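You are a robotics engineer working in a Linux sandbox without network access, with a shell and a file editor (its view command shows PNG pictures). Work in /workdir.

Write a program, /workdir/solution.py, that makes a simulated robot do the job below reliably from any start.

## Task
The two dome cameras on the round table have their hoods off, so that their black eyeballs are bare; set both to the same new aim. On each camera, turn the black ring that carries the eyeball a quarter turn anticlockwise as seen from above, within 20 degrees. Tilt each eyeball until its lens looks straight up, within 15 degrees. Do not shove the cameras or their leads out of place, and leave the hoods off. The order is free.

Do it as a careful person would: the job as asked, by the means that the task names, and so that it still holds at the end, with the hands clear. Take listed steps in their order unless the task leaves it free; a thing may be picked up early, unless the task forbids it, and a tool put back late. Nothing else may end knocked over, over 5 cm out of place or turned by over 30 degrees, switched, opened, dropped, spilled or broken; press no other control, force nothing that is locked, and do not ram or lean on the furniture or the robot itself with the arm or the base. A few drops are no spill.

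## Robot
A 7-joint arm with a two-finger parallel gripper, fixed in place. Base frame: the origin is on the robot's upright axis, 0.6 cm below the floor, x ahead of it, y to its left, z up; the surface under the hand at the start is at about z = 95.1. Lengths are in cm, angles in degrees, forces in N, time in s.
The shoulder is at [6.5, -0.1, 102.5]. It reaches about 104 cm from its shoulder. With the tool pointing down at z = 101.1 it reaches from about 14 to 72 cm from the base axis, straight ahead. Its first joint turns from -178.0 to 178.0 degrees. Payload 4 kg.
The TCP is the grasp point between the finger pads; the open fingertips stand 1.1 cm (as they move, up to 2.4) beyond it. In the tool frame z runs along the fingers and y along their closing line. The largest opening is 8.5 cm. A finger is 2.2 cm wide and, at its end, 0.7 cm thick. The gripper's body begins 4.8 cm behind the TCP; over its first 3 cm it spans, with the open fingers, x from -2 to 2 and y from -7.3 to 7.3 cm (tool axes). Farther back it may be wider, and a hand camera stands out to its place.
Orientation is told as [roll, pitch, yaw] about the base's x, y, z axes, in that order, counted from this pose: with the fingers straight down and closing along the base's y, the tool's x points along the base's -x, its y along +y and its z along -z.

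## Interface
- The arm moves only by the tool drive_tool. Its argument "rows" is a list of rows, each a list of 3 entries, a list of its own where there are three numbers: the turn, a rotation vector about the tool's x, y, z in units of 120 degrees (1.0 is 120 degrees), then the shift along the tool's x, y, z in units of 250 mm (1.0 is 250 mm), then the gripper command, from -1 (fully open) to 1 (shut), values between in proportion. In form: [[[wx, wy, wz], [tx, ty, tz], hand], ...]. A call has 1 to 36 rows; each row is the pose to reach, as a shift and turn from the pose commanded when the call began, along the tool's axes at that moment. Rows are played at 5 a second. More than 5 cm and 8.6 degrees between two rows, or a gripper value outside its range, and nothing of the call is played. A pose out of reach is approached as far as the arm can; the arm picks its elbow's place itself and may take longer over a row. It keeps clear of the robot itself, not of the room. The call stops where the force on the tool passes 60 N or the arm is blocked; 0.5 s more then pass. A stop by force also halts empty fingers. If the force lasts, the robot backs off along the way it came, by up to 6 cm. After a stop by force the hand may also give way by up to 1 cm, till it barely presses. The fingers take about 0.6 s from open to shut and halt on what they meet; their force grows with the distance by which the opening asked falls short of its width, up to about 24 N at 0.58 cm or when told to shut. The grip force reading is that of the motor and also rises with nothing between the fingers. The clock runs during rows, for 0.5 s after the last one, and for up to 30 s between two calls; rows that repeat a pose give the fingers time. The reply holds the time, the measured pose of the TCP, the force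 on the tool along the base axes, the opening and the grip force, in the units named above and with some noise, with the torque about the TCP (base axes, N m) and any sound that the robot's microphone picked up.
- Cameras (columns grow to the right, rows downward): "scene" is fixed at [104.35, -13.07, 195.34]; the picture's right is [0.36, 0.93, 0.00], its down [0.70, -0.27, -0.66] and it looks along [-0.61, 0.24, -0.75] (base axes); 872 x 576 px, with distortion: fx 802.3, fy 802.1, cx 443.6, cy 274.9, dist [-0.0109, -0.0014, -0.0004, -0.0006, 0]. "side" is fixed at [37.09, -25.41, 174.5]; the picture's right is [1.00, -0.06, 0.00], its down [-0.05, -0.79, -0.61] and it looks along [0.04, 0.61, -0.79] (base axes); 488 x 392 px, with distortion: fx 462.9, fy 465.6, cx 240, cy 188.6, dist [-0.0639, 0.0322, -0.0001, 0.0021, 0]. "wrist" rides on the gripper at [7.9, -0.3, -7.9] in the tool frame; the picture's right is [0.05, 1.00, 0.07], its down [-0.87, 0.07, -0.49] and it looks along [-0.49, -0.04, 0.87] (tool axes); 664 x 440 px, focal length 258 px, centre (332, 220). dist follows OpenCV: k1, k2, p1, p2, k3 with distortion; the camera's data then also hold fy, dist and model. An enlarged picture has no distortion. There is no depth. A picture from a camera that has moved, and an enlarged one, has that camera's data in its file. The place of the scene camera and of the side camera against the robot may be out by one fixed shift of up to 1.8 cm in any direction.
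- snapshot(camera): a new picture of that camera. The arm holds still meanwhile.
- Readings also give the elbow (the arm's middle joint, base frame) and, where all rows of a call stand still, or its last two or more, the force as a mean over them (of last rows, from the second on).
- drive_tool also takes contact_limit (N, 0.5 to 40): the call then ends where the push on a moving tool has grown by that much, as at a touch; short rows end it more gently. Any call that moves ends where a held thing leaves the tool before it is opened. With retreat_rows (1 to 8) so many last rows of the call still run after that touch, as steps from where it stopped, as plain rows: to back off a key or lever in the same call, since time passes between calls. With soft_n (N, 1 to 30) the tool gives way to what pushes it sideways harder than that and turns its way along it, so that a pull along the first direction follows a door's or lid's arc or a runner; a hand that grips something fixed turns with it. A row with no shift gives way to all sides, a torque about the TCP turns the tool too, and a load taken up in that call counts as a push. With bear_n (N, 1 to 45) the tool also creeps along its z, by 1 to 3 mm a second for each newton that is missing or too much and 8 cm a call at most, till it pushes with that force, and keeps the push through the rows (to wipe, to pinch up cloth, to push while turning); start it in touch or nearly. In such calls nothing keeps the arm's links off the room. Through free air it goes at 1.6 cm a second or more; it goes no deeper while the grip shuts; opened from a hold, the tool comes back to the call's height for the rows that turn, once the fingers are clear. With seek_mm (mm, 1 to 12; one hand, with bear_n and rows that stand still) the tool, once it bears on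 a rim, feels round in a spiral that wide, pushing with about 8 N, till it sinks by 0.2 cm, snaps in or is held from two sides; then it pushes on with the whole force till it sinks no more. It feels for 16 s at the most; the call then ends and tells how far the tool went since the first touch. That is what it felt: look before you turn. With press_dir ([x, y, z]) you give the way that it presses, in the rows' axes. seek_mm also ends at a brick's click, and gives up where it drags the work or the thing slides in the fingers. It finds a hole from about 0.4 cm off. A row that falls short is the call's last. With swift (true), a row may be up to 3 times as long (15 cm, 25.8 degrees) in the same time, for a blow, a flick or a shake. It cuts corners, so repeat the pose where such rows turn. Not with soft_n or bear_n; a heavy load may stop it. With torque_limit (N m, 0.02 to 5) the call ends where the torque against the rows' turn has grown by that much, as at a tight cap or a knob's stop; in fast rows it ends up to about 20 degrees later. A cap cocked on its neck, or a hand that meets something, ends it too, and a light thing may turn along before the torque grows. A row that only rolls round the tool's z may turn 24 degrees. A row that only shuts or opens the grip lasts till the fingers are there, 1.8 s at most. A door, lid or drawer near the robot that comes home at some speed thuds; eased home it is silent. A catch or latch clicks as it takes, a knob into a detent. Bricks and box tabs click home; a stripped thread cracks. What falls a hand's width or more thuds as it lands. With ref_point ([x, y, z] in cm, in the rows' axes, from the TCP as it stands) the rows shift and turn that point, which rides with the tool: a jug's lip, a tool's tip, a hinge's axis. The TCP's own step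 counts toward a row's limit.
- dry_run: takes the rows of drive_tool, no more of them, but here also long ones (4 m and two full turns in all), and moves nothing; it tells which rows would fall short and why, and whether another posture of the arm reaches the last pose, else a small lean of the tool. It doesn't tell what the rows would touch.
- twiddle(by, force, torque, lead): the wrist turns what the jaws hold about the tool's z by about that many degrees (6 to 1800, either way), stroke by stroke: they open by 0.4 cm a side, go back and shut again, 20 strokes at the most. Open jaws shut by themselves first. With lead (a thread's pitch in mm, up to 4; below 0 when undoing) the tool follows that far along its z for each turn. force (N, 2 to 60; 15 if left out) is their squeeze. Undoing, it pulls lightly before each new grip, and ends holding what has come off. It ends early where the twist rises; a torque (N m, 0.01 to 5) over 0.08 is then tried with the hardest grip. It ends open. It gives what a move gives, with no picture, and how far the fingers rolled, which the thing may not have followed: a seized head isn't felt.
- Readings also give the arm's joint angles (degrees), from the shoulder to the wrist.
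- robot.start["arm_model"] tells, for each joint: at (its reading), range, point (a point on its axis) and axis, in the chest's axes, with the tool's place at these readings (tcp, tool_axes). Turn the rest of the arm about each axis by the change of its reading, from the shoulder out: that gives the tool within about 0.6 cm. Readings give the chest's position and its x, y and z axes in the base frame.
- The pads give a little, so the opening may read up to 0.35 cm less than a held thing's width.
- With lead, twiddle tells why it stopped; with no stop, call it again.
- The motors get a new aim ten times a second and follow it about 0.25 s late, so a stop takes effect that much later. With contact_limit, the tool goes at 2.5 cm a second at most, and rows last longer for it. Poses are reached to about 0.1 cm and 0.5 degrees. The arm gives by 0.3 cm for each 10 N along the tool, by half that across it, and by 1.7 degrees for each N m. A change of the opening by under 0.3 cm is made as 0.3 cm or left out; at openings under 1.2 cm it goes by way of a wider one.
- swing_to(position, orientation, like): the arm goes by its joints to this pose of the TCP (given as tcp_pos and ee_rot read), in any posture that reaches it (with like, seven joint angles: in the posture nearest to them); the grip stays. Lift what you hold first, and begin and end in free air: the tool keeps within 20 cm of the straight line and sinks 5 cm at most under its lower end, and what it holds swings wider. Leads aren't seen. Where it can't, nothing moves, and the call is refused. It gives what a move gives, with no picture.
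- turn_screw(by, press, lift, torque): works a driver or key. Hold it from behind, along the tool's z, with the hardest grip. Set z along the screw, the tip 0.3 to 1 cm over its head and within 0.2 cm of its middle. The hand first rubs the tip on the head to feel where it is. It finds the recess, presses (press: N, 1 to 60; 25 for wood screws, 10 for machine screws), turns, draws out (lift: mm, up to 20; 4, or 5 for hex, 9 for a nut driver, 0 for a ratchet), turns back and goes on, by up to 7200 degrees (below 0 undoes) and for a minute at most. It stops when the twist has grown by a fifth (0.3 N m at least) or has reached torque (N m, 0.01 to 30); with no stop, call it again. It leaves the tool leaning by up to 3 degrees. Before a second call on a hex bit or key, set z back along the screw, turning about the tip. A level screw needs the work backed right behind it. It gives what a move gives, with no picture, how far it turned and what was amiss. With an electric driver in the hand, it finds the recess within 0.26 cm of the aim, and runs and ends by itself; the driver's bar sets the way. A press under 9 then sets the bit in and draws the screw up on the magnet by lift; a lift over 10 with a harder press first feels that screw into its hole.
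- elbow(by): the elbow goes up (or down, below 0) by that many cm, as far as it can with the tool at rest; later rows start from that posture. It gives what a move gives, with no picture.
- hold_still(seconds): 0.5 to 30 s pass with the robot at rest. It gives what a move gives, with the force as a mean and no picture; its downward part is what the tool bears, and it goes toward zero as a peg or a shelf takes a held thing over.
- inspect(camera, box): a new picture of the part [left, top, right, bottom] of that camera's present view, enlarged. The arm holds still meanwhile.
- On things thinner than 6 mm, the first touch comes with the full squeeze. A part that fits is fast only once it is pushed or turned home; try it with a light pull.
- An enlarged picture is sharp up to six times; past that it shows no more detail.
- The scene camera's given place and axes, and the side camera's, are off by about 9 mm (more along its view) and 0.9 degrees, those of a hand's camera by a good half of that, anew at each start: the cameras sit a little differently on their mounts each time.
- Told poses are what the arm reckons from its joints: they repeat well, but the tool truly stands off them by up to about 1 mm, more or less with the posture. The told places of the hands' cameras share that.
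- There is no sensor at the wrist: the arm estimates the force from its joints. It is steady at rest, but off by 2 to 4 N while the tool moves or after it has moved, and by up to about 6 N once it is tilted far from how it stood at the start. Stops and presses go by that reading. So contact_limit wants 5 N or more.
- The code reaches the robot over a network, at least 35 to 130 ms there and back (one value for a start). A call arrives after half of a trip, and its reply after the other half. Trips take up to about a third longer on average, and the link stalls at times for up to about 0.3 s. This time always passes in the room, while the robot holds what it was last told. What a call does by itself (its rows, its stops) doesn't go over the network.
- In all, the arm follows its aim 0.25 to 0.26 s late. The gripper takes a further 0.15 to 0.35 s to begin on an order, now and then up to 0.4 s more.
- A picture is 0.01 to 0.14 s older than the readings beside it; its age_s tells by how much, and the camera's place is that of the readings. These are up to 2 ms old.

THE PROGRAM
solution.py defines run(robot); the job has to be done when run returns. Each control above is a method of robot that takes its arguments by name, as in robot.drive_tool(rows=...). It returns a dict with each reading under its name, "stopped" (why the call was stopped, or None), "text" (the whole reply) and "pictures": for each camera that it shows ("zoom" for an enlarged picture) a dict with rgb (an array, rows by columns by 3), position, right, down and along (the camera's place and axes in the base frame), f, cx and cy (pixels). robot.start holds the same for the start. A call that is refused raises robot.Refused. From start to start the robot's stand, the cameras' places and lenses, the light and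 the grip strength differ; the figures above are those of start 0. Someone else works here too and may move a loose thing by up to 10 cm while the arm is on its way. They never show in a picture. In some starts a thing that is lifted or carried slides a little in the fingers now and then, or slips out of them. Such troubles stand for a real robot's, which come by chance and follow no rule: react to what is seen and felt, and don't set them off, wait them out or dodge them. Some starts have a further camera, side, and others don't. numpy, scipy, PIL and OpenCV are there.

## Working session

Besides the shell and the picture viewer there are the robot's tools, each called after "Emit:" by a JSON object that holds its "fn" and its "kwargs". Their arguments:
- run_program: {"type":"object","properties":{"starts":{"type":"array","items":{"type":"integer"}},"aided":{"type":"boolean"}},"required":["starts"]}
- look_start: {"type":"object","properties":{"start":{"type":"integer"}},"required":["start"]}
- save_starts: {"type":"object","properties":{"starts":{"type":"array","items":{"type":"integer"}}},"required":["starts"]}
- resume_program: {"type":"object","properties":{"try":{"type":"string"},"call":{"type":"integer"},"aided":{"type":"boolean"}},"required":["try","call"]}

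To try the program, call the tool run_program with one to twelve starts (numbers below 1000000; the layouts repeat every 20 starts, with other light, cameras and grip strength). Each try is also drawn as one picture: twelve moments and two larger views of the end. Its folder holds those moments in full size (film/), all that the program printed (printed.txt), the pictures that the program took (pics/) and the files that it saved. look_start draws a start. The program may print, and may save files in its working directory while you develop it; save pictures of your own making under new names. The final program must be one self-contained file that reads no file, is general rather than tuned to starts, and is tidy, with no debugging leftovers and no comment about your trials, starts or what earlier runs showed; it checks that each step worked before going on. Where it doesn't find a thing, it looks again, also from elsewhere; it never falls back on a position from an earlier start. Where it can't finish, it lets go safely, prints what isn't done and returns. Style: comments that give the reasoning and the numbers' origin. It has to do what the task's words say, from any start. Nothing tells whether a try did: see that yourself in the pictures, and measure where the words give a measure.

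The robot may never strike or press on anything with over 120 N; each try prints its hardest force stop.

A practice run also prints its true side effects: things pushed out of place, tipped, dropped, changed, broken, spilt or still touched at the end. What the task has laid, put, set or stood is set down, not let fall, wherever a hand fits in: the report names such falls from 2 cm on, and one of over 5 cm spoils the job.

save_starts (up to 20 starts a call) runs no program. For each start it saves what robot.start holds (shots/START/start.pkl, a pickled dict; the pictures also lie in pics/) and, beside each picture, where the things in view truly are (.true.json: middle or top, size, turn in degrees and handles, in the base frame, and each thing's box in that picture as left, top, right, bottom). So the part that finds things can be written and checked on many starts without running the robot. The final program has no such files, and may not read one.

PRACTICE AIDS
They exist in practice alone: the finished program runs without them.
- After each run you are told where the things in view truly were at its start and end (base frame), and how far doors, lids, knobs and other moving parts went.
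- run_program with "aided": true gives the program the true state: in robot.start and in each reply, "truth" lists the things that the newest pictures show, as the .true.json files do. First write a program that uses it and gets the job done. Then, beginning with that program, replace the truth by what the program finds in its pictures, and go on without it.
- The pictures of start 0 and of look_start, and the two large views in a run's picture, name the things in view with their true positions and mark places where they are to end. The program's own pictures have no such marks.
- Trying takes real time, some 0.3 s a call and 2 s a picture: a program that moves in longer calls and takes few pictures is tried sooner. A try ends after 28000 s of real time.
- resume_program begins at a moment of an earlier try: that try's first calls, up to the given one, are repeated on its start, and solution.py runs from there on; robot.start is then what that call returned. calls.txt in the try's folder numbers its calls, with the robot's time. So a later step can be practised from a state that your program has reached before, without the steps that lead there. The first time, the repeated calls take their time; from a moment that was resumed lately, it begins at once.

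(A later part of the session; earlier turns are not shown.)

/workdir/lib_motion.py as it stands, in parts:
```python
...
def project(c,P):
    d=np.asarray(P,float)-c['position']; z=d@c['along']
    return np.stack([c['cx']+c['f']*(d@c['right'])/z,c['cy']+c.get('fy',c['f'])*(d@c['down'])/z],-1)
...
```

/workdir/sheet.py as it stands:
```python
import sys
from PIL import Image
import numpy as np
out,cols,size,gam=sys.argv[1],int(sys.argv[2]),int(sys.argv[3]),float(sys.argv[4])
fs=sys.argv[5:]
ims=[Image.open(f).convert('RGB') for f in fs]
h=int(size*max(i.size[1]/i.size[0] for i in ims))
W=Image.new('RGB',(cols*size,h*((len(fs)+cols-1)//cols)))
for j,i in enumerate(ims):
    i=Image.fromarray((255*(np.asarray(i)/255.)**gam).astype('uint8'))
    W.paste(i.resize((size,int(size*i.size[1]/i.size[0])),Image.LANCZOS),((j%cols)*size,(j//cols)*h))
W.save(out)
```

Emit:
{"fn": "run_program", "kwargs": {"starts": [0,6], "aided": true}}

```text
start 0: the program ran to its end; ended at 134 s after 64 calls; force stops 0; side effects: none; picture: runs/006_start0/film.png
truly, at the start (base frame, cm): second dome camera eyeball middle [41.2, 18.8, 100.1], turned to 40.0 degrees (shut 0.0, open 75.0); second dome camera pan ring middle [41.2, 18.8, 97.0], turned to 0.0 degrees (shut -175.0, open 175.0); first dome camera eyeball middle [60.4, 10.4, 100.1], turned to 40.0 degrees (shut 0.0, open 75.0); first dome camera pan ring middle [60.4, 10.4, 97.0], turned to 0.0 degrees (shut -175.0, open 175.0); quick start guide middle [28.7, 38.8, 95.2], its own corners [[32.2, 43.9, 95.2], [24.6, 43.5, 95.2], [25.1, 33.7, 95.2], [32.7, 34.1, 95.2]], 100% lying open; second dome camera lens barrel middle [41.4, 20.5, 102.1], turned to -124.4 degrees (shut -175.0, open 175.0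); second camera lead middle [31.3, 17.3, 95.5]; star key middle [39.4, 38.8, 95.3], turned -65.0 degrees; second dome camera middle [41.2, 18.8, 95.9], turned 175.0 degrees; second camera lead splitter middle [35.2, 8.5, 95.7], turned 69.0 degrees; second dome camera hood middle [45.7, 52.0, 99.0], turned -140.0 degrees; drill template middle [49.9, 34.7, 95.2], its own corners [[55.6, 41.7, 95.2], [42.5, 39.8, 95.2], [44.2, 27.8, 95.2], [57.3, 29.6, 95.2]], 100% lying open; second camera power tail middle [40.9, 6.6, 95.6]; second camera network tail middle [43.1, 8.6, 95.8]; second camera network socket middle [48.0, 13.7, 96.2], turned 173.0 degrees
truly, at the end (base frame, cm): second dome camera eyeball middle [41.3, 18.7, 100.1], turned to 1.7 degrees (shut 0.0, open 75.0); second dome camera pan ring middle [41.3, 18.7, 97.0], turned to 89.8 degrees (shut -175.0, open 175.0); first dome camera eyeball middle [60.5, 10.3, 100.1], turned to 1.5 degrees (shut 0.0, open 75.0); first dome camera pan ring middle [60.5, 10.3, 97.0], turned to 88.3 degrees (shut -175.0, open 175.0); first dome camera lens barrel middle [60.4, 10.3, 102.8], turned to 10.2 degrees (shut -175.0, open 175.0); first dome camera middle [60.5, 10.3, 95.9], turned 176.0 degrees; first dome camera reset button middle [64.6, 10.4, 96.6], slid to -0.0 (shut 0.0, open 0.1); second camera network socket middle [48.0, 13.7, 96.2], turned 173.0 degrees; second camera power socket middle [46.8, 7.1, 95.6], turned 106.0 degrees; first camera lead middle [74.6, 13.3, 95.5]; second camera network tail middle [43.1, 8.6, 95.8]; first camera power socket middle [69.7, 24.2, 95.6], turned -91.0 degrees; second dome camera lens barrel middle [41.2, 18.7, 102.8], turned to -125.2 degrees (shut -175.0, open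 175.0); first camera network socket middle [67.1, 26.8, 96.2], turned -93.0 degrees; second camera power tail middle [40.9, 6.6, 95.6]; second dome camera middle [41.3, 18.7, 95.9], turned 175.0 degrees
truly, parts that move: second dome camera eyeball turns from 0 (shut) to 75 (open) degrees: 40 at the start, 1.7 to 40.5 on the way, 1.7 at the end; second dome camera pan ring turns from -175 (shut) to 175 (open) degrees: 0 at the start, 0 to 89.8 on the way, 89.8 at the end; first dome camera eyeball turns from 0 (shut) to 75 (open) degrees: 40 at the start, 1.5 to 40.1 on the way, 1.5 at the end; first dome camera pan ring turns from -175 (shut) to 175 (open) degrees: 0 at the start, 0 to 88.3 on the way, 88.3 at the end; second dome camera lens barrel turns from -175 (shut) to 175 (open) degrees: -124.4 at the start, -125.2 to -124.4 on the way, -125.2 at the end; first dome camera lens barrel turns from -175 (shut) to 175 (open) degrees: 9 at the start, 9 to 10.2 on the way, 10.2 at the end; first dome camera reset button slides from 0 (shut) to 1 (open) mm: -0 at the start, -0 to -0 on the way, -0 at the end; second dome camera reset button slides from 0 (shut) to 1 (open) mm: -0 at the start, -0 to -0 on the way, -0 at the end
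80.9 [60.12, 7.03, 108.56] [-4.0, -11.4, 101.0] F [-1.9, 1.2, 0.2] T [-0.01, -0.4, -0.04] w 8.53 0.0 q [11.2, 31.5, 21.2, 59.0, -23.0, 90.9, -72.8] err [ 0.04  0.02 -0.1 ]
   STATE ([60.4, 10.4, 100.1], 40.0, [-1.0, 0.09, 0.0]) 0.0 (175.0, 0)
down t 87.4 [60.42, 10.37, 100.82] [0.1, 0.1, 175.0] F [-0.7, 0.8, 2.4] T [-0.11, -0.06, 0.08] w 8.53 0.0 q [15.6, 35.3, 9.6, 64.1, -5.5, 80.9, -11.9] err [ 0.02 -0.03 -0.08]
grip t 89.2 [60.41, 10.44, 100.88] [0.0, 0.1, 175.0] F [-1.4, -0.1, 1.2] T [0.09, -0.12, 0.06] w 5.83 23.9 q [15.7, 35.3, 9.6, 64.1, -5.5, 81.0, -11.9] err [ 0.01  0.04 -0.02]
press t 90.6 [60.41, 10.44, 100.88] [0.0, 0.2, 175.0] F [-2.8, -0.6, 7.6] T [0.07, -0.06, 0.03] w 5.83 24.0 q [15.7, 35.2, 9.6, 64.2, -5.5, 80.8, -11.9] err [0.01 0.04 0.33]
turn t 94.8 [60.37, 10.35, 100.91] [0.0, 0.0, -95.4] F [-5.2, 0.1, 7.2] T [-0.08, -0.21, -0.16] w 5.83 23.4 q [4.9, 36.0, -11.4, 63.5, 6.8, 81.1, 69.4] err [-0.03 -0.05  0.36]
unpress t 96.0 [60.41, 10.35, 100.91] [0.1, 0.0, -95.3] F [-4.2, 0.3, 4.1] T [-0.1, -0.29, -0.12] w 5.83 23.4 q [4.9, 36.0, -11.4, 63.5, 6.8, 81.1, 69.4] err [ 0.01 -0.05  0.11]
open t 98.2 [60.41, 10.33, 100.9] [0.1, -0.1, -95.3] F [-1.1, 0.5, 0.2] T [-0.08, -0.32, -0.11] w 8.53 0.0 q [4.9, 35.9, -11.4, 63.6, 6.8, 81.0, 69.4] err [ 0.01 -0.07  0.1 ]
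pan t 106.3 [56.35, 5.36, 107.73] [4.6, -2.6, -49.4] F [-0.1, 1.6, 0.8] T [-0.09, -0.14, 0.0] w 8.53 0.1 q [-8.0, 24.8, -22.4, 71.1, 9.4, 80.5, 117.5] err [ 0.03  0.01 -0.04]
   STATE ([60.5, 10.4, 100.1], 40.1, [-0.1, -1.0, 0.0]) 88.3 (176.0, 0)
down t 114.8 [60.12, 10.47, 101.14] [21.9, 0.0, -95.8] F [-0.7, -0.5, 1.8] T [0.26, -0.07, 0.07] w 7.51 0.0 q [8.0, 21.5, -10.0, 91.0, 15.9, 48.4, 59.0] err [ 0.07  0.03 -0.07]
grip t 117.4 [60.13, 10.47, 101.16] [22.0, 0.0, -95.8] F [0.3, -0.3, 2.2] T [0.21, -0.01, 0.13] w 5.57 20.1 q [8.0, 21.5, -10.0, 91.0, 15.9, 48.3, 59.0] err [ 0.08  0.03 -0.05]
tilt t 120.6 [60.88, 10.32, 101.24] [-17.0, -0.1, -95.6] F [-2.2, 0.8, 0.9] T [0.08, -0.18, 0.06] w 5.57 19.8 q [5.6, 52.8, -10.6, 32.7, 3.3, 111.2, 71.9] err [ 0.03 -0.05 -0.01]
open t 122.4 [60.9, 10.32, 101.2] [-16.9, -0.1, -95.6] F [-0.5, 2.7, 0.1] T [-0.31, -0.03, 0.19] w 7.57 0.0 q [5.6, 52.6, -10.6, 33.0, 3.3, 110.9, 71.9] err [ 0.05 -0.05 -0.05]
tilt t 130.1 [55.29, 5.57, 103.97] [4.5, -2.7, -49.2] F [0.6, 1.2, 1.4] T [-0.04, -0.06, 0.0] w 8.53 0.0 q [-5.2, 23.6, -17.3, 79.2, 7.2, 73.0, 118.7] err [-1.14  0.14 -3.8 ]
   STATE ([60.5, 10.3, 100.1], 1.5, [-0.1, -1.0, 0.0]) 88.3 (176.0, 0)

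start 6: the program ran to its end; ended at 122 s after 64 calls; force stops 0; side effects: none; picture: runs/006_start6/film.png
truly, at the start (base frame, cm): second dome camera eyeball middle [65.4, 20.7, 98.9], turned to 40.0 degrees (shut 0.0, open 75.0); second dome camera pan ring middle [65.4, 20.7, 95.9], turned to 0.0 degrees (shut -175.0, open 175.0); first dome camera eyeball middle [45.9, 28.2, 98.9], turned to 40.0 degrees (shut 0.0, open 75.0); first dome camera pan ring middle [45.9, 28.2, 95.9], turned to 0.0 degrees (shut -175.0, open 175.0); first camera lead middle [31.9, 24.5, 94.3]; first camera lead splitter middle [26.4, 17.8, 94.5], turned 13.0 degrees; first camera power tail middle [30.7, 14.4, 94.4]; first dome camera lens barrel middle [45.8, 26.5, 101.0], turned to -168.8 degrees (shut -175.0, open 175.0); first camera network tail middle [31.4, 13.0, 94.6]; first camera power socket middle [37.3, 13.9, 94.5], turned 92.0 degrees; first dome camera middle [45.9, 28.2, 94.8], turned -2.0 degrees; first camera network socket middle [40.0, 11.4, 95.0], turned 90.0 degrees; mounting screw middle [34.0, 5.1, 94.4], turned -104.0 degrees; wall anchor middle [34.0, 4.2, 94.5], turned 79.0 degrees; screw bag middle [34.0, 3.7, 94.6]; mounting screw middle [33.9, 3.4, 94.4], turned -91.0 degrees
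truly, at the end (base frame, cm): second dome camera eyeball middle [65.0, 19.9, 98.9], turned to 0.4 degrees (shut 0.0, open 75.0); second dome camera pan ring middle [65.0, 19.9, 95.9], turned to 97.8 degrees (shut -175.0, open 175.0); first dome camera eyeball middle [45.7, 27.5, 98.9], turned to 0.0 degrees (shut 0.0, open 75.0); first dome camera pan ring middle [45.7, 27.5, 95.9], turned to 79.1 degrees (shut -175.0, open 175.0); first dome camera lens barrel middle [45.7, 27.5, 101.6], turned to -168.7 degrees (shut -175.0, open 175.0); first dome camera middle [45.7, 27.5, 94.8], turned 0.0 degrees; second camera network socket middle [59.5, 26.4, 95.1], turned 4.0 degrees; first camera lead middle [31.7, 24.1, 94.3]; second camera power socket middle [59.1, 32.0, 94.5], turned -72.0 degrees; first camera power socket middle [37.3, 13.9, 94.5], turned 92.0 degrees; first camera network socket middle [40.0, 11.4, 95.0], turned 90.0 degrees; second camera network tail middle [63.1, 31.7, 94.9]; second dome camera lens barrel middle [65.0, 19.9, 101.6], turned to 118.3 degrees (shut -175.0, open 175.0); first camera power tail middle [30.6, 14.3, 94.4]; second dome camera reset button middle [62.7, 16.5, 95.4], slid to -0.0 (shut 0.0, open 0.1); first camera network tail middle [31.4, 12.9, 94.6]
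truly, parts that move: second dome camera eyeball turns from 0 (shut) to 75 (open) degrees: 40 at the start, -0 to 40 on the way, 0.4 at the end; second dome camera pan ring turns from -175 (shut) to 175 (open) degrees: 0 at the start, 0 to 98.7 on the way, 97.8 at the end; first dome camera eyeball turns from 0 (shut) to 75 (open) degrees: 40 at the start, -0 to 40 on the way, 0 at the end; first dome camera pan ring turns from -175 (shut) to 175 (open) degrees: 0 at the start, -8.1 to 80 on the way, 79.1 at the end; first dome camera lens barrel turns from -175 (shut) to 175 (open) degrees: -168.8 at the start, -168.8 to -168.7 on the way, -168.7 at the end; second dome camera lens barrel turns from -175 (shut) to 175 (open) degrees: 118.4 at the start, 118.3 to 118.4 on the way, 118.3 at the end; second dome camera reset button slides from 0 (shut) to 1 (open) mm: -0 at the start, -0 to -0 on the way, -0 at the end; first dome camera reset button slides from 0 (shut) to 1 (open) mm: -0 at the start, -0 to -0 on the way, -0 at the end
 t 73.3 [47.52, 23.88, 104.33] [-4.4, -11.2, 125.6] F [0.6, 0.4, 0.7] T [-0.04, 0.14, 0.05] w 8.47 0.1 q [31.8, 22.1, 14.6, 80.9, -17.9, 77.2, -69.1] err [-0.01 -1.12 -3.65]
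   STATE ([45.9, 28.2, 98.9], 40.0, [1.0, -0.04, 0.0]) 0.0 (-2.0, 0)
down t 81.8 [46.11, 26.77, 97.79] [-22.1, 1.2, 177.8] F [0.0, 0.9, 25.1] T [-0.53, 0.05, 0.03] w 7.9 21.6 q [21.9, 20.3, 1.2, 99.3, -25.5, 53.3, -8.6] err [ 0.23 -0.98 -2.22]
grip t 84.2 [46.08, 26.89, 98.44] [-20.1, 1.5, 177.6] F [-1.5, 5.7, 34.6] T [-1.79, -0.01, -0.21] w 6.84 41.8 q [24.1, 19.9, 2.1, 97.7, -22.6, 54.6, -12.4] err [ 0.2  -0.86 -1.57]
tilt t 87.3 [46.01, 28.38, 98.58] [12.0, 1.4, 178.3] F [0.5, 6.2, 32.5] T [2.18, 0.06, -0.02] w 6.54 39.4 q [47.5, 32.5, 10.8, 74.7, 4.4, 80.0, -40.9] err [ 0.1  -0.17 -1.47]
open t 88.7 [45.91, 27.52, 97.53] [15.5, 0.8, 177.4] F [-0.1, -1.9, 18.6] T [0.58, 0.05, 0.05] w 7.68 2.1 q [48.3, 34.5, 11.6, 74.2, 5.7, 81.6, -42.2] err [-0.   -1.03 -2.52]
tilt t 96.2 [44.26, 25.44, 103.79] [-4.5, -2.7, 95.5] F [-1.1, 0.0, -0.1] T [0.08, -0.21, -0.05] w 8.47 0.1 q [51.2, 18.1, 24.8, 87.8, -8.7, 70.6, -109.9] err [-0.14 -1.16 -3.56]
   STATE ([45.7, 28.4, 98.9], 0.0, [0.99, -0.16, 0.0]) -6.1 (-3.0, 0)
down t 103.7 [45.7, 27.31, 97.15] [-0.9, 0.8, 170.9] F [-1.9, -1.3, 18.2] T [0.07, 0.12, 0.16] w 8.47 0.1 q [41.2, 26.2, 10.4, 86.8, -5.2, 66.3, -38.9] err [ 0.   -1.09 -2.55]
grip t 105.5 [45.85, 27.41, 97.63] [-3.5, 0.8, 171.0] F [-2.1, -0.5, 23.6] T [1.11, -0.07, -0.03] w 6.19 41.8 q [39.6, 25.0, 9.7, 87.8, -6.9, 64.8, -37.0] err [ 0.15 -0.99 -2.07]
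press t 106.8 [45.94, 27.4, 97.63] [-3.7, 0.9, 170.9] F [-1.7, -3.7, 29.2] T [1.38, 0.12, -0.05] w 6.19 41.8 q [39.5, 24.9, 9.7, 88.0, -7.0, 64.4, -36.9] err [ 0.24 -1.   -1.72]
turn t 111.2 [45.92, 27.63, 97.77] [-2.1, 1.4, -99.3] F [4.1, 1.1, 35.6] T [0.35, 1.91, -0.02] w 6.16 39.7 q [25.1, 28.4, -12.6, 82.7, 3.7, 70.1, 43.3] err [ 0.22 -0.77 -1.58]
unpress t 112.4 [45.89, 27.62, 97.8] [-1.9, 1.3, -99.3] F [2.9, 1.1, 30.7] T [0.37, 1.66, 0.0] w 6.16 39.7 q [25.2, 28.3, -12.5, 82.8, 3.9, 69.9, 43.1] err [ 0.19 -0.78 -1.8 ]
open t 115.3 [45.86, 27.68, 97.84] [-2.1, 1.4, -99.3] F [0.6, -0.4, 0.7] T [-0.03, 0.11, -0.03] w 8.51 0.1 q [25.0, 28.2, -12.7, 82.8, 3.7, 70.0, 43.3] err [ 0.16 -0.72 -1.76]
pan t 120.3 [46.14, 26.75, 103.93] [-3.5, 3.7, 170.4] F [-0.3, 1.6, 0.0] T [-0.3, 0.06, -0.08] w 8.51 0.1 q [37.2, 20.6, 5.4, 82.5, -2.1, 71.9, -41.1] err [-0.11 -1.19 -3.63]
   STATE ([45.7, 27.5, 98.9], 0.0, [0.2, 0.98, 0.0]) 79.1 (0.0, 0)
```

```bash
cd /workdir; head -32 runs/006_start6/printed.txt | cut -c1-900; ls runs/006_start6; python3 sheet.py pics/z.png 4 480 0.7 runs/006_start0/pics/*zoom*.png runs/006_start6/pics/*zoom*.png
```

```text
swing t 6.3 [40.0, 14.97, 119.98] [-0.2, 0.1, -160.1] F [0.6, 1.5, -0.3] T [-0.24, 0.32, 0.06] w 8.51 0.0 q [23.4, 8.8, 0.0, 68.6, -0.2, 102.6, -3.5] err [ 0.   -0.03 -0.02]
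{'stopped': None, 'text': 'would fall short: row 2 (row 2: joint 6 at its end (1 is at the shoulder); short by 23.2 cm and 0.0 degrees; no clear posture reaches the last pose from here)', 'would fall short': 'row 2 (row 2: joint 6 at its end (1 is at the shoulder); short by 23.2 cm and 0.0 degrees; no clear posture reaches the last pose from here)', 'truth': [{'name': 'second dome camera eyeball', 'centre': [65.4, 20.7, 98.9], 'handles': [[65.3, 19.4, 100.5]], 'moves': 'turns', 'axis': [1.0, -0.04, 0.0], 'pivot': [65.4, 20.7, 98.9], 'now': 40.0, 'shut_open': [0.0, 75.0]}, {'name': 'second dome camera pan ring', 'centre': [65.4, 20.7, 95.9], 'handles': [[65.4, 20.7, 98.0]], 'moves': 'turns', 'axis': [0.0, 0.0, 1.0], 'pivot': [65.4, 20.7, 95.6], 'now': 0.0, 'shut_open': [-175.0, 175.0]}, {'name': 'first dome camera eyeball', 'centre': [45.9, 28.2, 98.9], 'handles': [[45.8, 26.9, 100.5]], '
{'stopped': None, 'text': 'every row is in reach', 'every row is in reach': '', 'truth': [{'name': 'second dome camera eyeball', 'centre': [65.4, 20.7, 98.9], 'handles': [[65.3, 19.4, 100.5]], 'moves': 'turns', 'axis': [1.0, -0.04, 0.0], 'pivot': [65.4, 20.7, 98.9], 'now': 40.0, 'shut_open': [0.0, 75.0]}, {'name': 'second dome camera pan ring', 'centre': [65.4, 20.7, 95.9], 'handles': [[65.4, 20.7, 98.0]], 'moves': 'turns', 'axis': [0.0, 0.0, 1.0], 'pivot': [65.4, 20.7, 95.6], 'now': 0.0, 'shut_open': [-175.0, 175.0]}, {'name': 'first dome camera eyeball', 'centre': [45.9, 28.2, 98.9], 'handles': [[45.8, 26.9, 100.5]], 'moves': 'turns', 'axis': [1.0, -0.04, 0.0], 'pivot': [45.9, 28.2, 98.9], 'now': 40.0, 'shut_open': [0.0, 75.0]}, {'name': 'first dome camera pan ring', 'centre': [45.9, 28.2, 95.9], 'handles': [[45.9, 28.2, 98.0]], 'moves': 'turns', 'axis': [0.0, 0.0, 1.0], 'pivot': [45.9
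c0 t 8.7 [63.36, 20.14, 114.06] [0.1, 25.0, -160.9] F [1.3, 1.1, -0.7] T [-0.08, 0.16, -0.23] w 8.51 0.0 q [19.8, 22.8, 0.9, 65.6, -0.3, 66.6, 0.1] err [ 0.03 -0.01  0.03]
   STATE ([65.4, 20.7, 98.9], 40.0, [1.0, -0.04, 0.0]) 0.0 (-2.0, 0)
c1 t 11.8 [63.44, 23.82, 108.02] [4.1, -11.2, -71.0] F [-0.8, 0.0, -0.2] T [-0.07, -0.1, 0.07] w 8.51 0.0 q [25.3, 45.7, -10.2, 33.2, 19.4, 99.6, 80.6] err [-0.01  0.04  0.07]
   STATE ([65.4, 20.7, 98.9], 40.0, [1.0, -0.04, 0.0]) 0.0 (-2.0, 0)
c2 t 18.1 [66.09, 17.15, 108.0] [-4.2, -11.3, 109.7] F [-0.1, 1.0, 1.5] T [-0.15, 0.05, -0.07] w 8.51 0.1 q [13.1, 45.8, 11.3, 32.5, -20.4, 100.3, -80.0] err [ 0.   -0.02  0.02]
   STATE ([65.4, 20.7, 98.9], 40.0, [1.0, -0.04, 0.0]) 0.0 (-2.0, 0)
down t 24.5 [65.4, 20.31, 100.0] [-22.3, 0.0, 177.8] F [0.2, -0.4, -0.2] T [0.15, 0.1, 0.04] w 7.52 0.1 q [6.6, 42.7, -3.5, 56.1, -19.9, 77.4, -7.6] err [ 0.02  0.06 -0.01]
grip t 26.5 [65.4, 20.3, 100.0] [-22.3, 0.0, 177.7] F [0.0, -0.6, 0.3] T [0.18, 0.08, 0.01] w 5.55 35.7 q [6.6, 42.7, -3.5, 56.1, -19.9, 77.4, -7.6] err [ 0.02  0.05 -0.01]
tilt t 29.7 [65.42, 21.11, 100.03] [17.1, 0.1, 177.7] F [-0.6, -1.9, -0.5] T [0.19, -0.06, -0.03] w 5.55 35.8 q [28.9, 58.4, 12.4, 22.3, 5.3, 106.8, -22.8] err [ 0.01  0.06 -0.02]
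open t 31.5 [65.42, 21.11, 100.03] [17.1, 0.1, 177.7] F [-0.3, -0.7, -0.7] T [0.09, 0.01, -0.08] w 7.56 0.1 q [28.9, 58.4, 12.4, 22.3, 5.3, 106.8, -22.8] err [ 0.01  0.06 -0.02]
tilt t 37.5 [64.77, 18.13, 103.79] [-5.0, -1.9, 87.7] F [-0.5, -0.2, -0.1] T [0.07, 0.03, -0.08] w 8.51 0.2 q [28.5, 41.3, 28.4, 50.6, -19.4, 86.4, -99.3] err [-0.04 -1.16 -3.66]
   STATE ([65.4, 20.8, 98.9], 0.6, [1.0, -0.04, 0.0]) 0.1 (-2.0, 0)
down t 44.1 [65.37, 19.74, 97.15] [-0.3, 0.9, 177.9] F [-3.6, 0.8, 15.3] T [-0.05, 0.02, 0.07] w 8.51 0.0 q [22.4, 47.0, 10.8, 48.8, -8.0, 83.8, -16.3] err [-0.03 -1.06 -2.55]
grip t 46.3 [65.4, 20.45, 97.75] [-2.7, 1.0, 178.1] F [-1.8, 6.3, 18.0] T [1.1, 0.0, -0.14] w 6.08 37.3 q [21.6, 46.5, 9.9, 48.8, -9.5, 83.5, -15.8] err [ 0.   -0.35 -1.95]
press t 47.6 [65.4, 20.45, 97.75] [-2.6, 1.0, 178.1] F [-2.6, 5.1, 22.6] T [1.15, 0.01, -0.12] w 6.08 37.2 q [21.6, 46.5, 9.9, 48.7, -9.5, 83.5, -15.8] err [ 0.   -0.35 -1.6 ]
turn t 51.8 [65.18, 19.94, 97.84] [-1.6, 1.1, -91.9] F [-0.7, 1.3, 28.5] T [0.26, 1.89, -0.05] w 6.08 37.0 q [14.7, 49.4, -9.0, 43.3, 5.2, 88.8, 67.3] err [-0.22 -0.86 -1.51]
unpress t 53.0 [65.17, 19.91, 97.86] [-1.4, 1.0, -91.9] F [-0.4, 2.0, 25.1] T [-0.03, 1.73, -0.04] w 6.08 36.6 q [14.7, 49.2, -8.9, 43.6, 5.3, 88.5, 67.3] err [-0.23 -0.89 -1.74]
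open t 55.7 [65.24, 19.92, 97.82] [-1.4, 1.1, -91.9] F [-0.1, 1.3, -0.3] T [-0.21, 0.09, -0.07] w 8.47 0.1 q [14.6, 49.1, -9.0, 43.8, 5.3, 88.3, 67.3] err [-0.16 -0.88 -1.78]
pan t 60.8 [65.78, 19.53, 104.0] [-1.9, 4.7, 177.8] F [-0.1, 0.5, 0.8] T [-0.05, 0.11, -0.09] w 8.47 0.0 q [20.8, 43.0, 8.0, 44.3, -5.8, 87.9, -17.4] err [-0.07 -1.14 -3.58]
   STATE ([65.0, 19.9, 98.9], 0.4, [0.02, 1.0, 0.0]) 97.8 (-9.0, 0)
c0 t 64.0 [43.83, 25.93, 110.39] [0.1, 25.3, -144.7] F [0.4, 0.7, 0.3] T [0.09, 0.09, -0.13] w 8.47 0.0 q [28.8, 2.7, -5.4, 98.6, -0.2, 53.4, 1.2] err [-0.24 -1.17 -3.64]
   STATE ([45.9, 28.2, 98.9], 40.0, [1.0, -0.04, 0.0]) 0.0 (-2.0, 0)
c1 t 67.1 [43.06, 29.51, 104.31] [4.3, -11.3, -55.1] F [-0.5, -0.4, -0.2] T [0.1, 0.03, 0.03] w 8.47 0.1 q [35.9, 22.2, -15.2, 81.4, 18.2, 76.5, 71.2] err [-0.11 -1.11 -3.64]
   STATE ([45.9, 28.2, 98.9], 40.0, [1.0, -0.04, 0.0]) 0.0 (-2.0, 0)
c2 t 73.3 [47.52, 23.88, 104.33] [-4.4, -11.2, 125.6] F [0.6, 0.4, 0.7] T [-0.04, 0.14, 0.05] w 8.47 0.1 q [31.8, 22.1, 14.6, 80.9, -17.9, 77.2, -69.1] err [-0.01 -1.12 -3.65]
   STATE ([45.9, 28.2, 98.9], 40.0, [1.0, -0.04, 0.0]) 0.0 (-2.0, 0)
down t 81.8 [46.11, 26.77, 97.79] [-22.1, 1.2, 177.8] F [0.0, 0.9, 25.1] T [-0.53, 0.05, 0.03] w 7.9 21.6 q [21.9, 20.3, 1.2, 99.3, -25.5, 53.3, -8.6] err [ 0.23 -0.98 -2.22]
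grip t 84.2 [46.08, 26.89, 98.44] [-20.1, 1.5, 177.6] F [-1.5, 5.7, 34.6] T [-1.79, -0.01, -0.21] w 6.84 41.8 q [24.1, 19.9, 2.1, 97.7, -22.6, 54.6, -12.4] err [ 0.2  -0.86 -1.57]
tilt t 87.3 [46.01, 28.38, 98.58] [12.0, 1.4, 178.3] F [0.5, 6.2, 32.5] T [2.18, 0.06, -0.02] w 6.54 39.4 q [47.5, 32.5, 10.8, 74.7, 4.4, 80.0, -40.9] err [ 0.1  -0.17 -1.47]
calls.txt
data.pkl
film
film.png
pics
printed.txt
solution.py
```

View /workdir/pics/z.png

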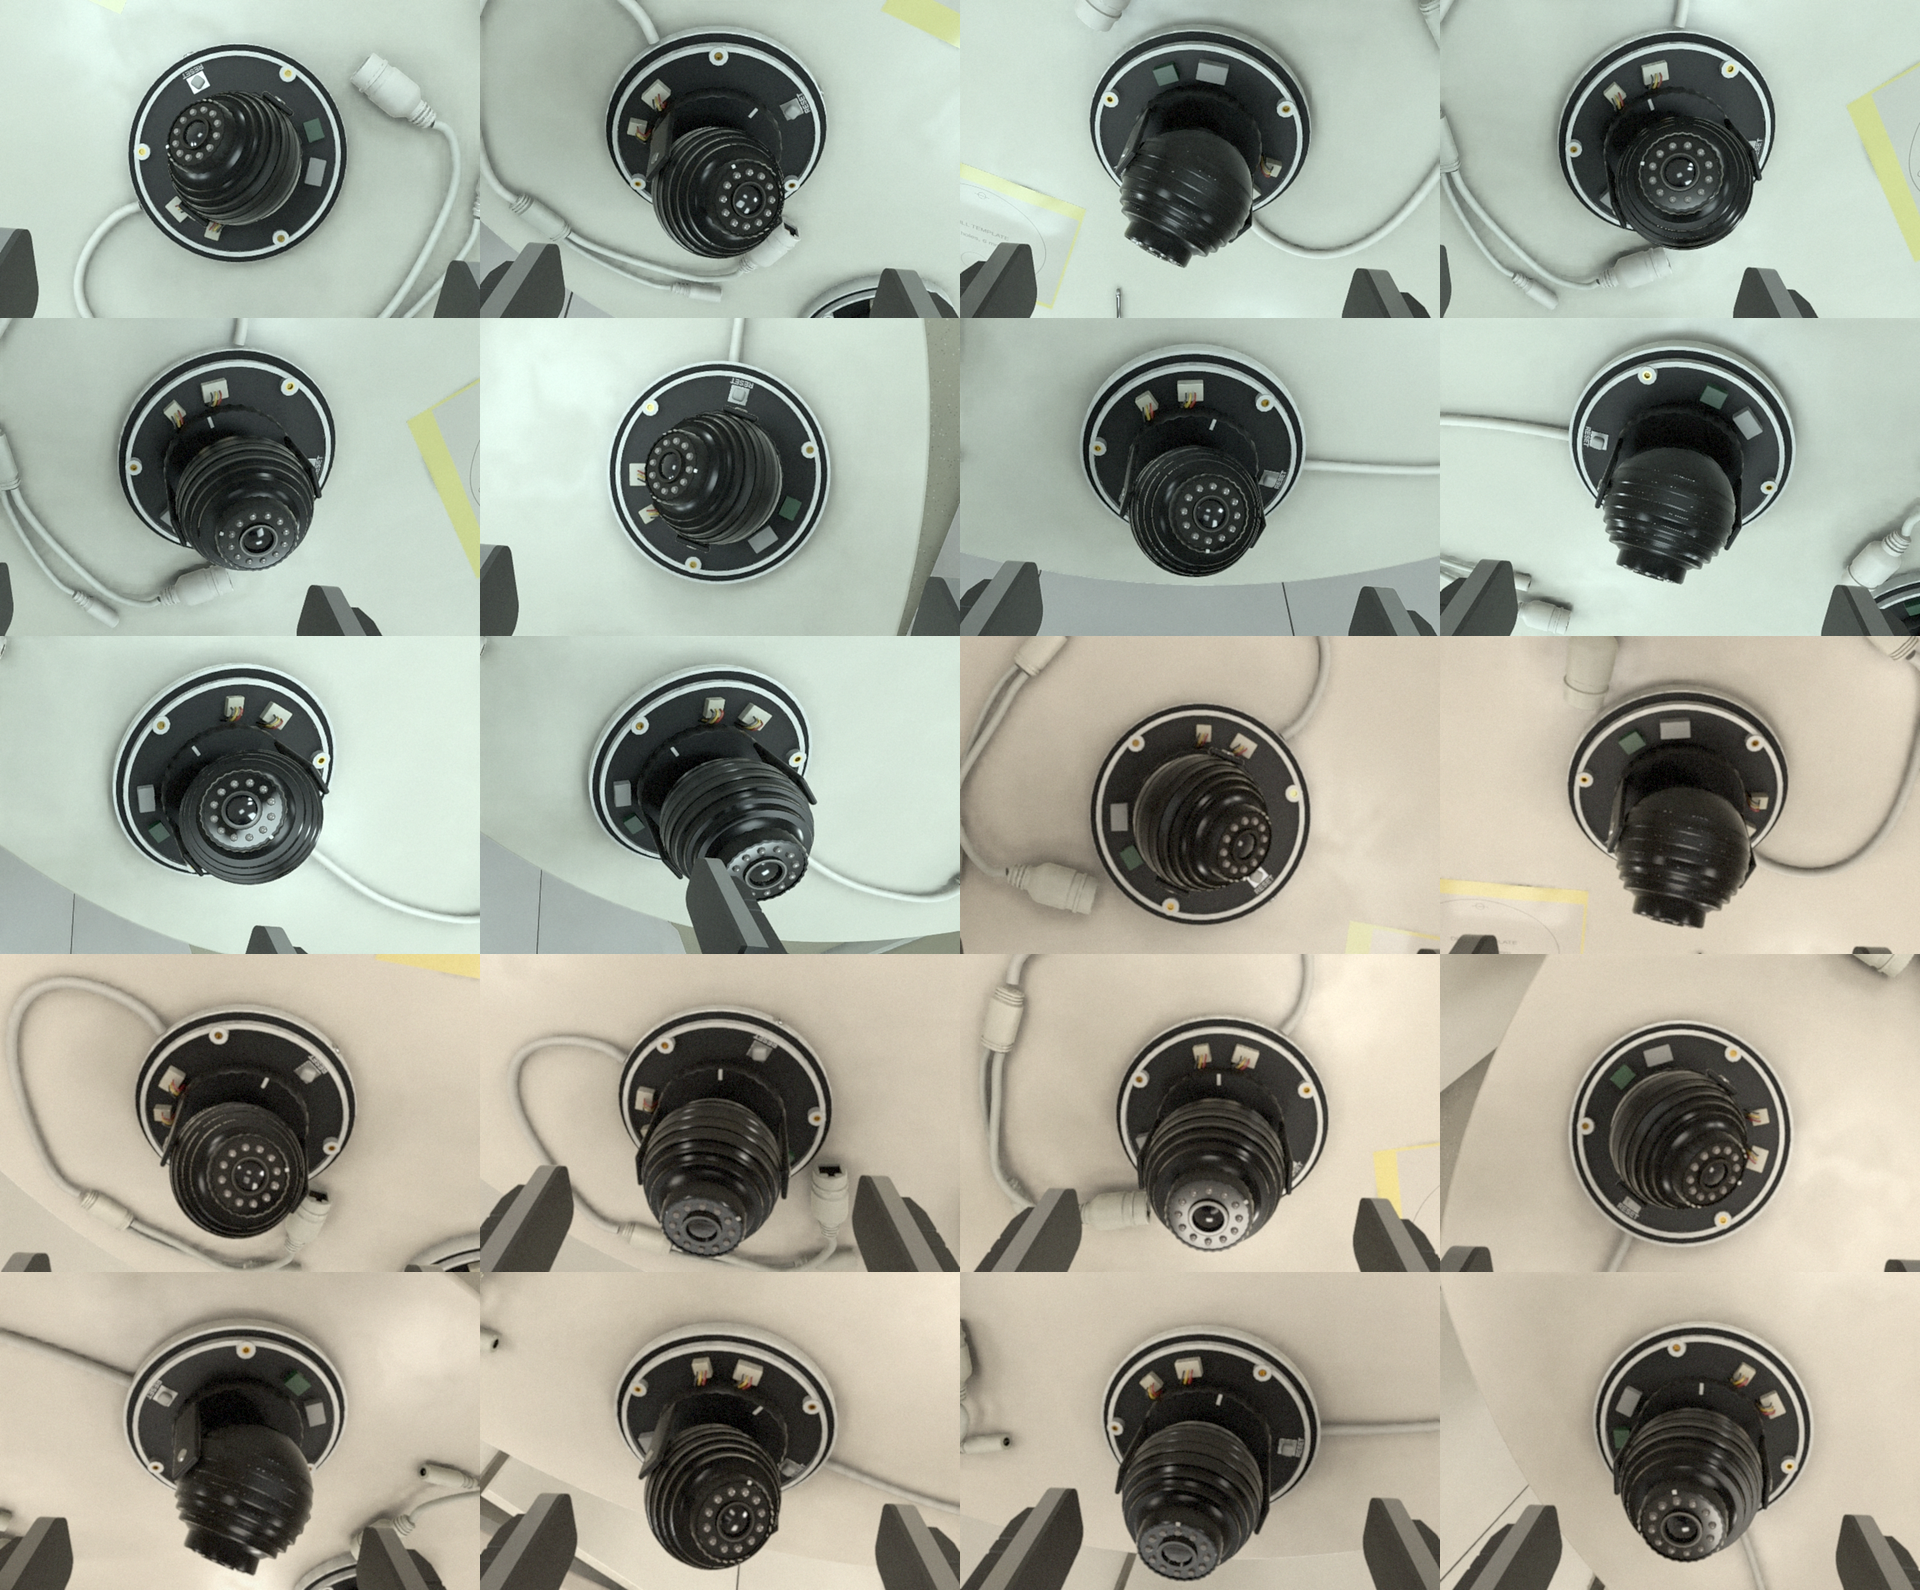

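```bash
cd /workdir; cat > geo.py <<'E'
import numpy as np, cv2, pickle, sys
from scipy.optimize import least_squares
from scipy.signal import fftconvolve
from scipy.ndimage import map_coordinates
from scipy.spatial.transform import Rotation as Rot
from lib_motion import *
def samp(img,c,P):
    u=project(c,P); return map_coordinates(img,[u[...,1]-.5,u[...,0]-.5],order=1,mode='nearest')
def unit(az): a=np.radians(az); return np.stack([np.cos(a),np.sin(a),0*a],-1)
def rim(c,g):
    img=np.log(cv2.GaussianBlur(c['rgb'].mean(2),(0,0),0.8)+10)
    s=np.arange(-160,161)*0.05; X,Y=np.meshgrid(s,s)
    flat=samp(img,c,g+np.stack([X,Y,0*X],-1))
    th=np.clip(cv2.morphologyEx(flat,cv2.MORPH_TOPHAT,cv2.getStructuringElement(2,(11,11)))-0.3,0,0.5)
    rr=np.hypot(X,Y); best=(0,)
    for r in np.arange(4.3,5.6,0.07):
        k=(abs(rr-r)<0.06)*1.; m=fftconvolve(th,k/k.sum(),'same'); i=m.argmax()
        best=max(best,(m.flat[i],X.flat[i],Y.flat[i],r))
    C=g+[best[1],best[2],0]; r=best[3]
    off=np.arange(-0.36,0.361,0.02); pts=[];ws=[]
    for d in unit(np.arange(0,360,3.)):
        p=np.exp(samp(img,c,C+np.outer(r+off,d))); top=p[12:25].max(); i=12+p[12:25].argmax()
        lo=max(p[:i].min(),p[i:].min())
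        if top<1.8*lo: continue
        half=(top+lo)/2; a=i; b=i
        while p[a]>half:a-=1
        while p[b]>half:b+=1
        a=a+(half-p[a])/(p[a+1]-p[a]); b=b-(half-p[b])/(p[b-1]-p[b])
        pts.append(C+d*(r-0.36+0.01*(a+b))); ws.append((b-a)*.02)
    print(np.round(best,2),len(pts),np.round(np.percentile(ws,[10,50,90]),2))
    return np.array(pts)
tiles=[]
for run,sl in (('006_start0',slice(0,3)),('006_start0',slice(5,8)),('006_start6',slice(0,3)),('006_start6',slice(5,8))):
    D=pickle.load(open(f'runs/{run}/data.pkl','rb'))[sl]
    P=np.array(D[0]['e']['pivot']); g=P-Z*3.4
    rays=[(rim(d['pic'],g)-d['pic']['position'])@d['R'] for d in D]
    def res(x):
        out=[]
        for d,r in zip(D,rays):
            o=d['pic']['position']+d['R']@x[4:7]; v=Rot.from_rotvec(x[7:]).apply(r)@d['R'].T
            q=o+v*((x[2]-o[2])/v[:,2])[:,None]; out.append((np.linalg.norm(q-x[:3],axis=1)-x[3])/0.05)
        return np.concatenate(out+[x[4:7]/0.5,x[7:]/0.01])
    f=least_squares(res,np.r_[g,4.9,np.zeros(6)],loss='soft_l1'); x=f.x
    print(run,'centre-pivot',np.round(x[:3]-P,2),'r',round(x[3],3),'t',np.round(x[4:7],2),'rot',np.round(np.degrees(x[7:]),2),'rms',np.median(abs(f.fun))*.05)
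    e=D[0]['e']; az=np.degrees(np.arctan2(-e['axis'][0],e['axis'][1])); PP=np.r_[x[:2],P[2]]
    for d in D:
        c=dict(d['pic']); c['position']=c['position']+d['R']@x[4:7]; M=d['R']@Rot.from_rotvec(x[7:]).as_matrix()@d['R'].T
        for k in('right','down','along'): c[k]=M@c[k]
        d['cal']=c
    img=[np.log(cv2.GaussianBlur(d['pic']['rgb'].mean(2),(0,0),1.)+10) for d in D]
    n=Z*np.cos(np.radians(40))+unit(az)*np.sin(np.radians(40)); u=unit(az+90); v=np.cross(n,u)
    # LED ring
    out=[]
    for Dd in np.arange(2.9,3.6,.04):
      for H in np.arange(3.0,3.8,.04):
        for r in np.arange(0.8,1.1,.03):
            t=np.arange(120)*np.pi/60; Q=x[:3]+Z*H+n*Dd+r*(np.outer(np.cos(t),u)+np.outer(np.sin(t),v))
            out.append((abs(sum((samp(i,d['cal'],Q)*np.exp(12j*t)).mean() for i,d in zip(img,D) if (d['cal']['position']-P)@n>10)),Dd,H,r))
    print('LED',np.round(max(out),2))
    out=[]
    for h in np.arange(-.2,1.2,.04):
        for r in np.arange(2,3.2,.04):
            for da in np.arange(-3,3,.5):
                Q=x[:3]+Z*h+np.outer(r+np.linspace(-.22,.22,9),unit(az+da))
                out.append((sum(samp(i,d['cal'],Q).mean() for i,d in zip(img,D) if (d['cal']['position']-P)@unit(az)>5)-0.02*abs(da),h,r,da))
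    print('mark',np.round(max(out),2))
    for d in D:
        s=np.arange(-150,150)*.04; X,Y=np.meshgrid(s,s); Q=x[:3]+Z*(0 if d['tag']=='c0' else 0.6)+X[...,None]*unit(az)-Y[...,None]*unit(az+90)
        t=np.stack([samp(d['pic']['rgb'][...,k].astype(float),d['cal'],Q) for k in range(3)],-1); t=(255*(t/255)**.6).astype('uint8').copy()
        for r in (2,3,4,x[3]): cv2.circle(t,(150,150),int(r/.04),(255,0,0),1)
        tiles.append(t)
cv2.imwrite('pics/z.png',np.vstack([np.hstack(tiles[:6]),np.hstack(tiles[6:])])[...,::-1])
E
python3 geo.py
```

```text
[0.48 0.   0.35 4.93] 112 [0.22 0.23 0.24]
[ 0.39 -0.3   0.    4.86] 85 [0.21 0.24 0.33]
[0.38 0.45 0.   4.86] 88 [0.21 0.23 0.24]
006_start0 centre-pivot [ 0.05  0.03 -3.53] r 5.033 t [ 0.02  0.35 -0.7 ] rot [-0.06  0.45  0.32] rms 0.0034354769635278615
LED [0.74 2.98 3.72 1.04]
mark [5.08 0.8  2.84 0.  ]
[0.49 0.   0.35 4.93] 113 [0.22 0.23 0.24]
[ 0.39 -0.3   0.    4.86] 91 [0.21 0.24 0.34]
[ 0.36  0.3  -0.1   4.86] 88 [0.22 0.23 0.24]
006_start0 centre-pivot [ 0.01 -0.02 -3.57] r 5.033 t [ 0.06  0.2  -0.65] rot [-0.16  0.41 -0.24] rms 0.0038940259252737697
LED [0.66 3.02 3.68 1.04]
mark [4.93 0.64 2.76 0.  ]
[ 0.48 -0.75 -0.2   4.93] 112 [0.24 0.24 0.25]
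[ 0.36  0.25 -0.8   5.07] 82 [0.22 0.25 0.27]
[ 0.37 -0.3   0.95  5.07] 85 [0.22 0.26 0.37]
006_start6 centre-pivot [-0.01  0.03 -3.34] r 4.96 t [ 0.41 -0.   -0.06] rot [ 0.12  0.88 -0.49] rms 0.004568661714860589
LED [0.68 2.98 3.68 1.01]
mark [5.03 0.72 2.76 0.  ]
[ 0.48 -0.7  -0.4   4.93] 112 [0.24 0.24 0.25]
[ 0.32  0.5  -0.75  5.07] 73 [0.24 0.25 0.27]
[ 0.33 -0.5   0.8   5.07] 72 [0.23 0.3  0.43]
006_start6 centre-pivot [-0.01 -0.03 -3.4 ] r 4.991 t [ 0.51 -0.07 -0.18] rot [ 0.04  0.92 -0.79] rms 0.0031179420999150054
LED [0.58 3.02 3.64 1.04]
mark [4.84 0.76 2.8  0.  ]
```

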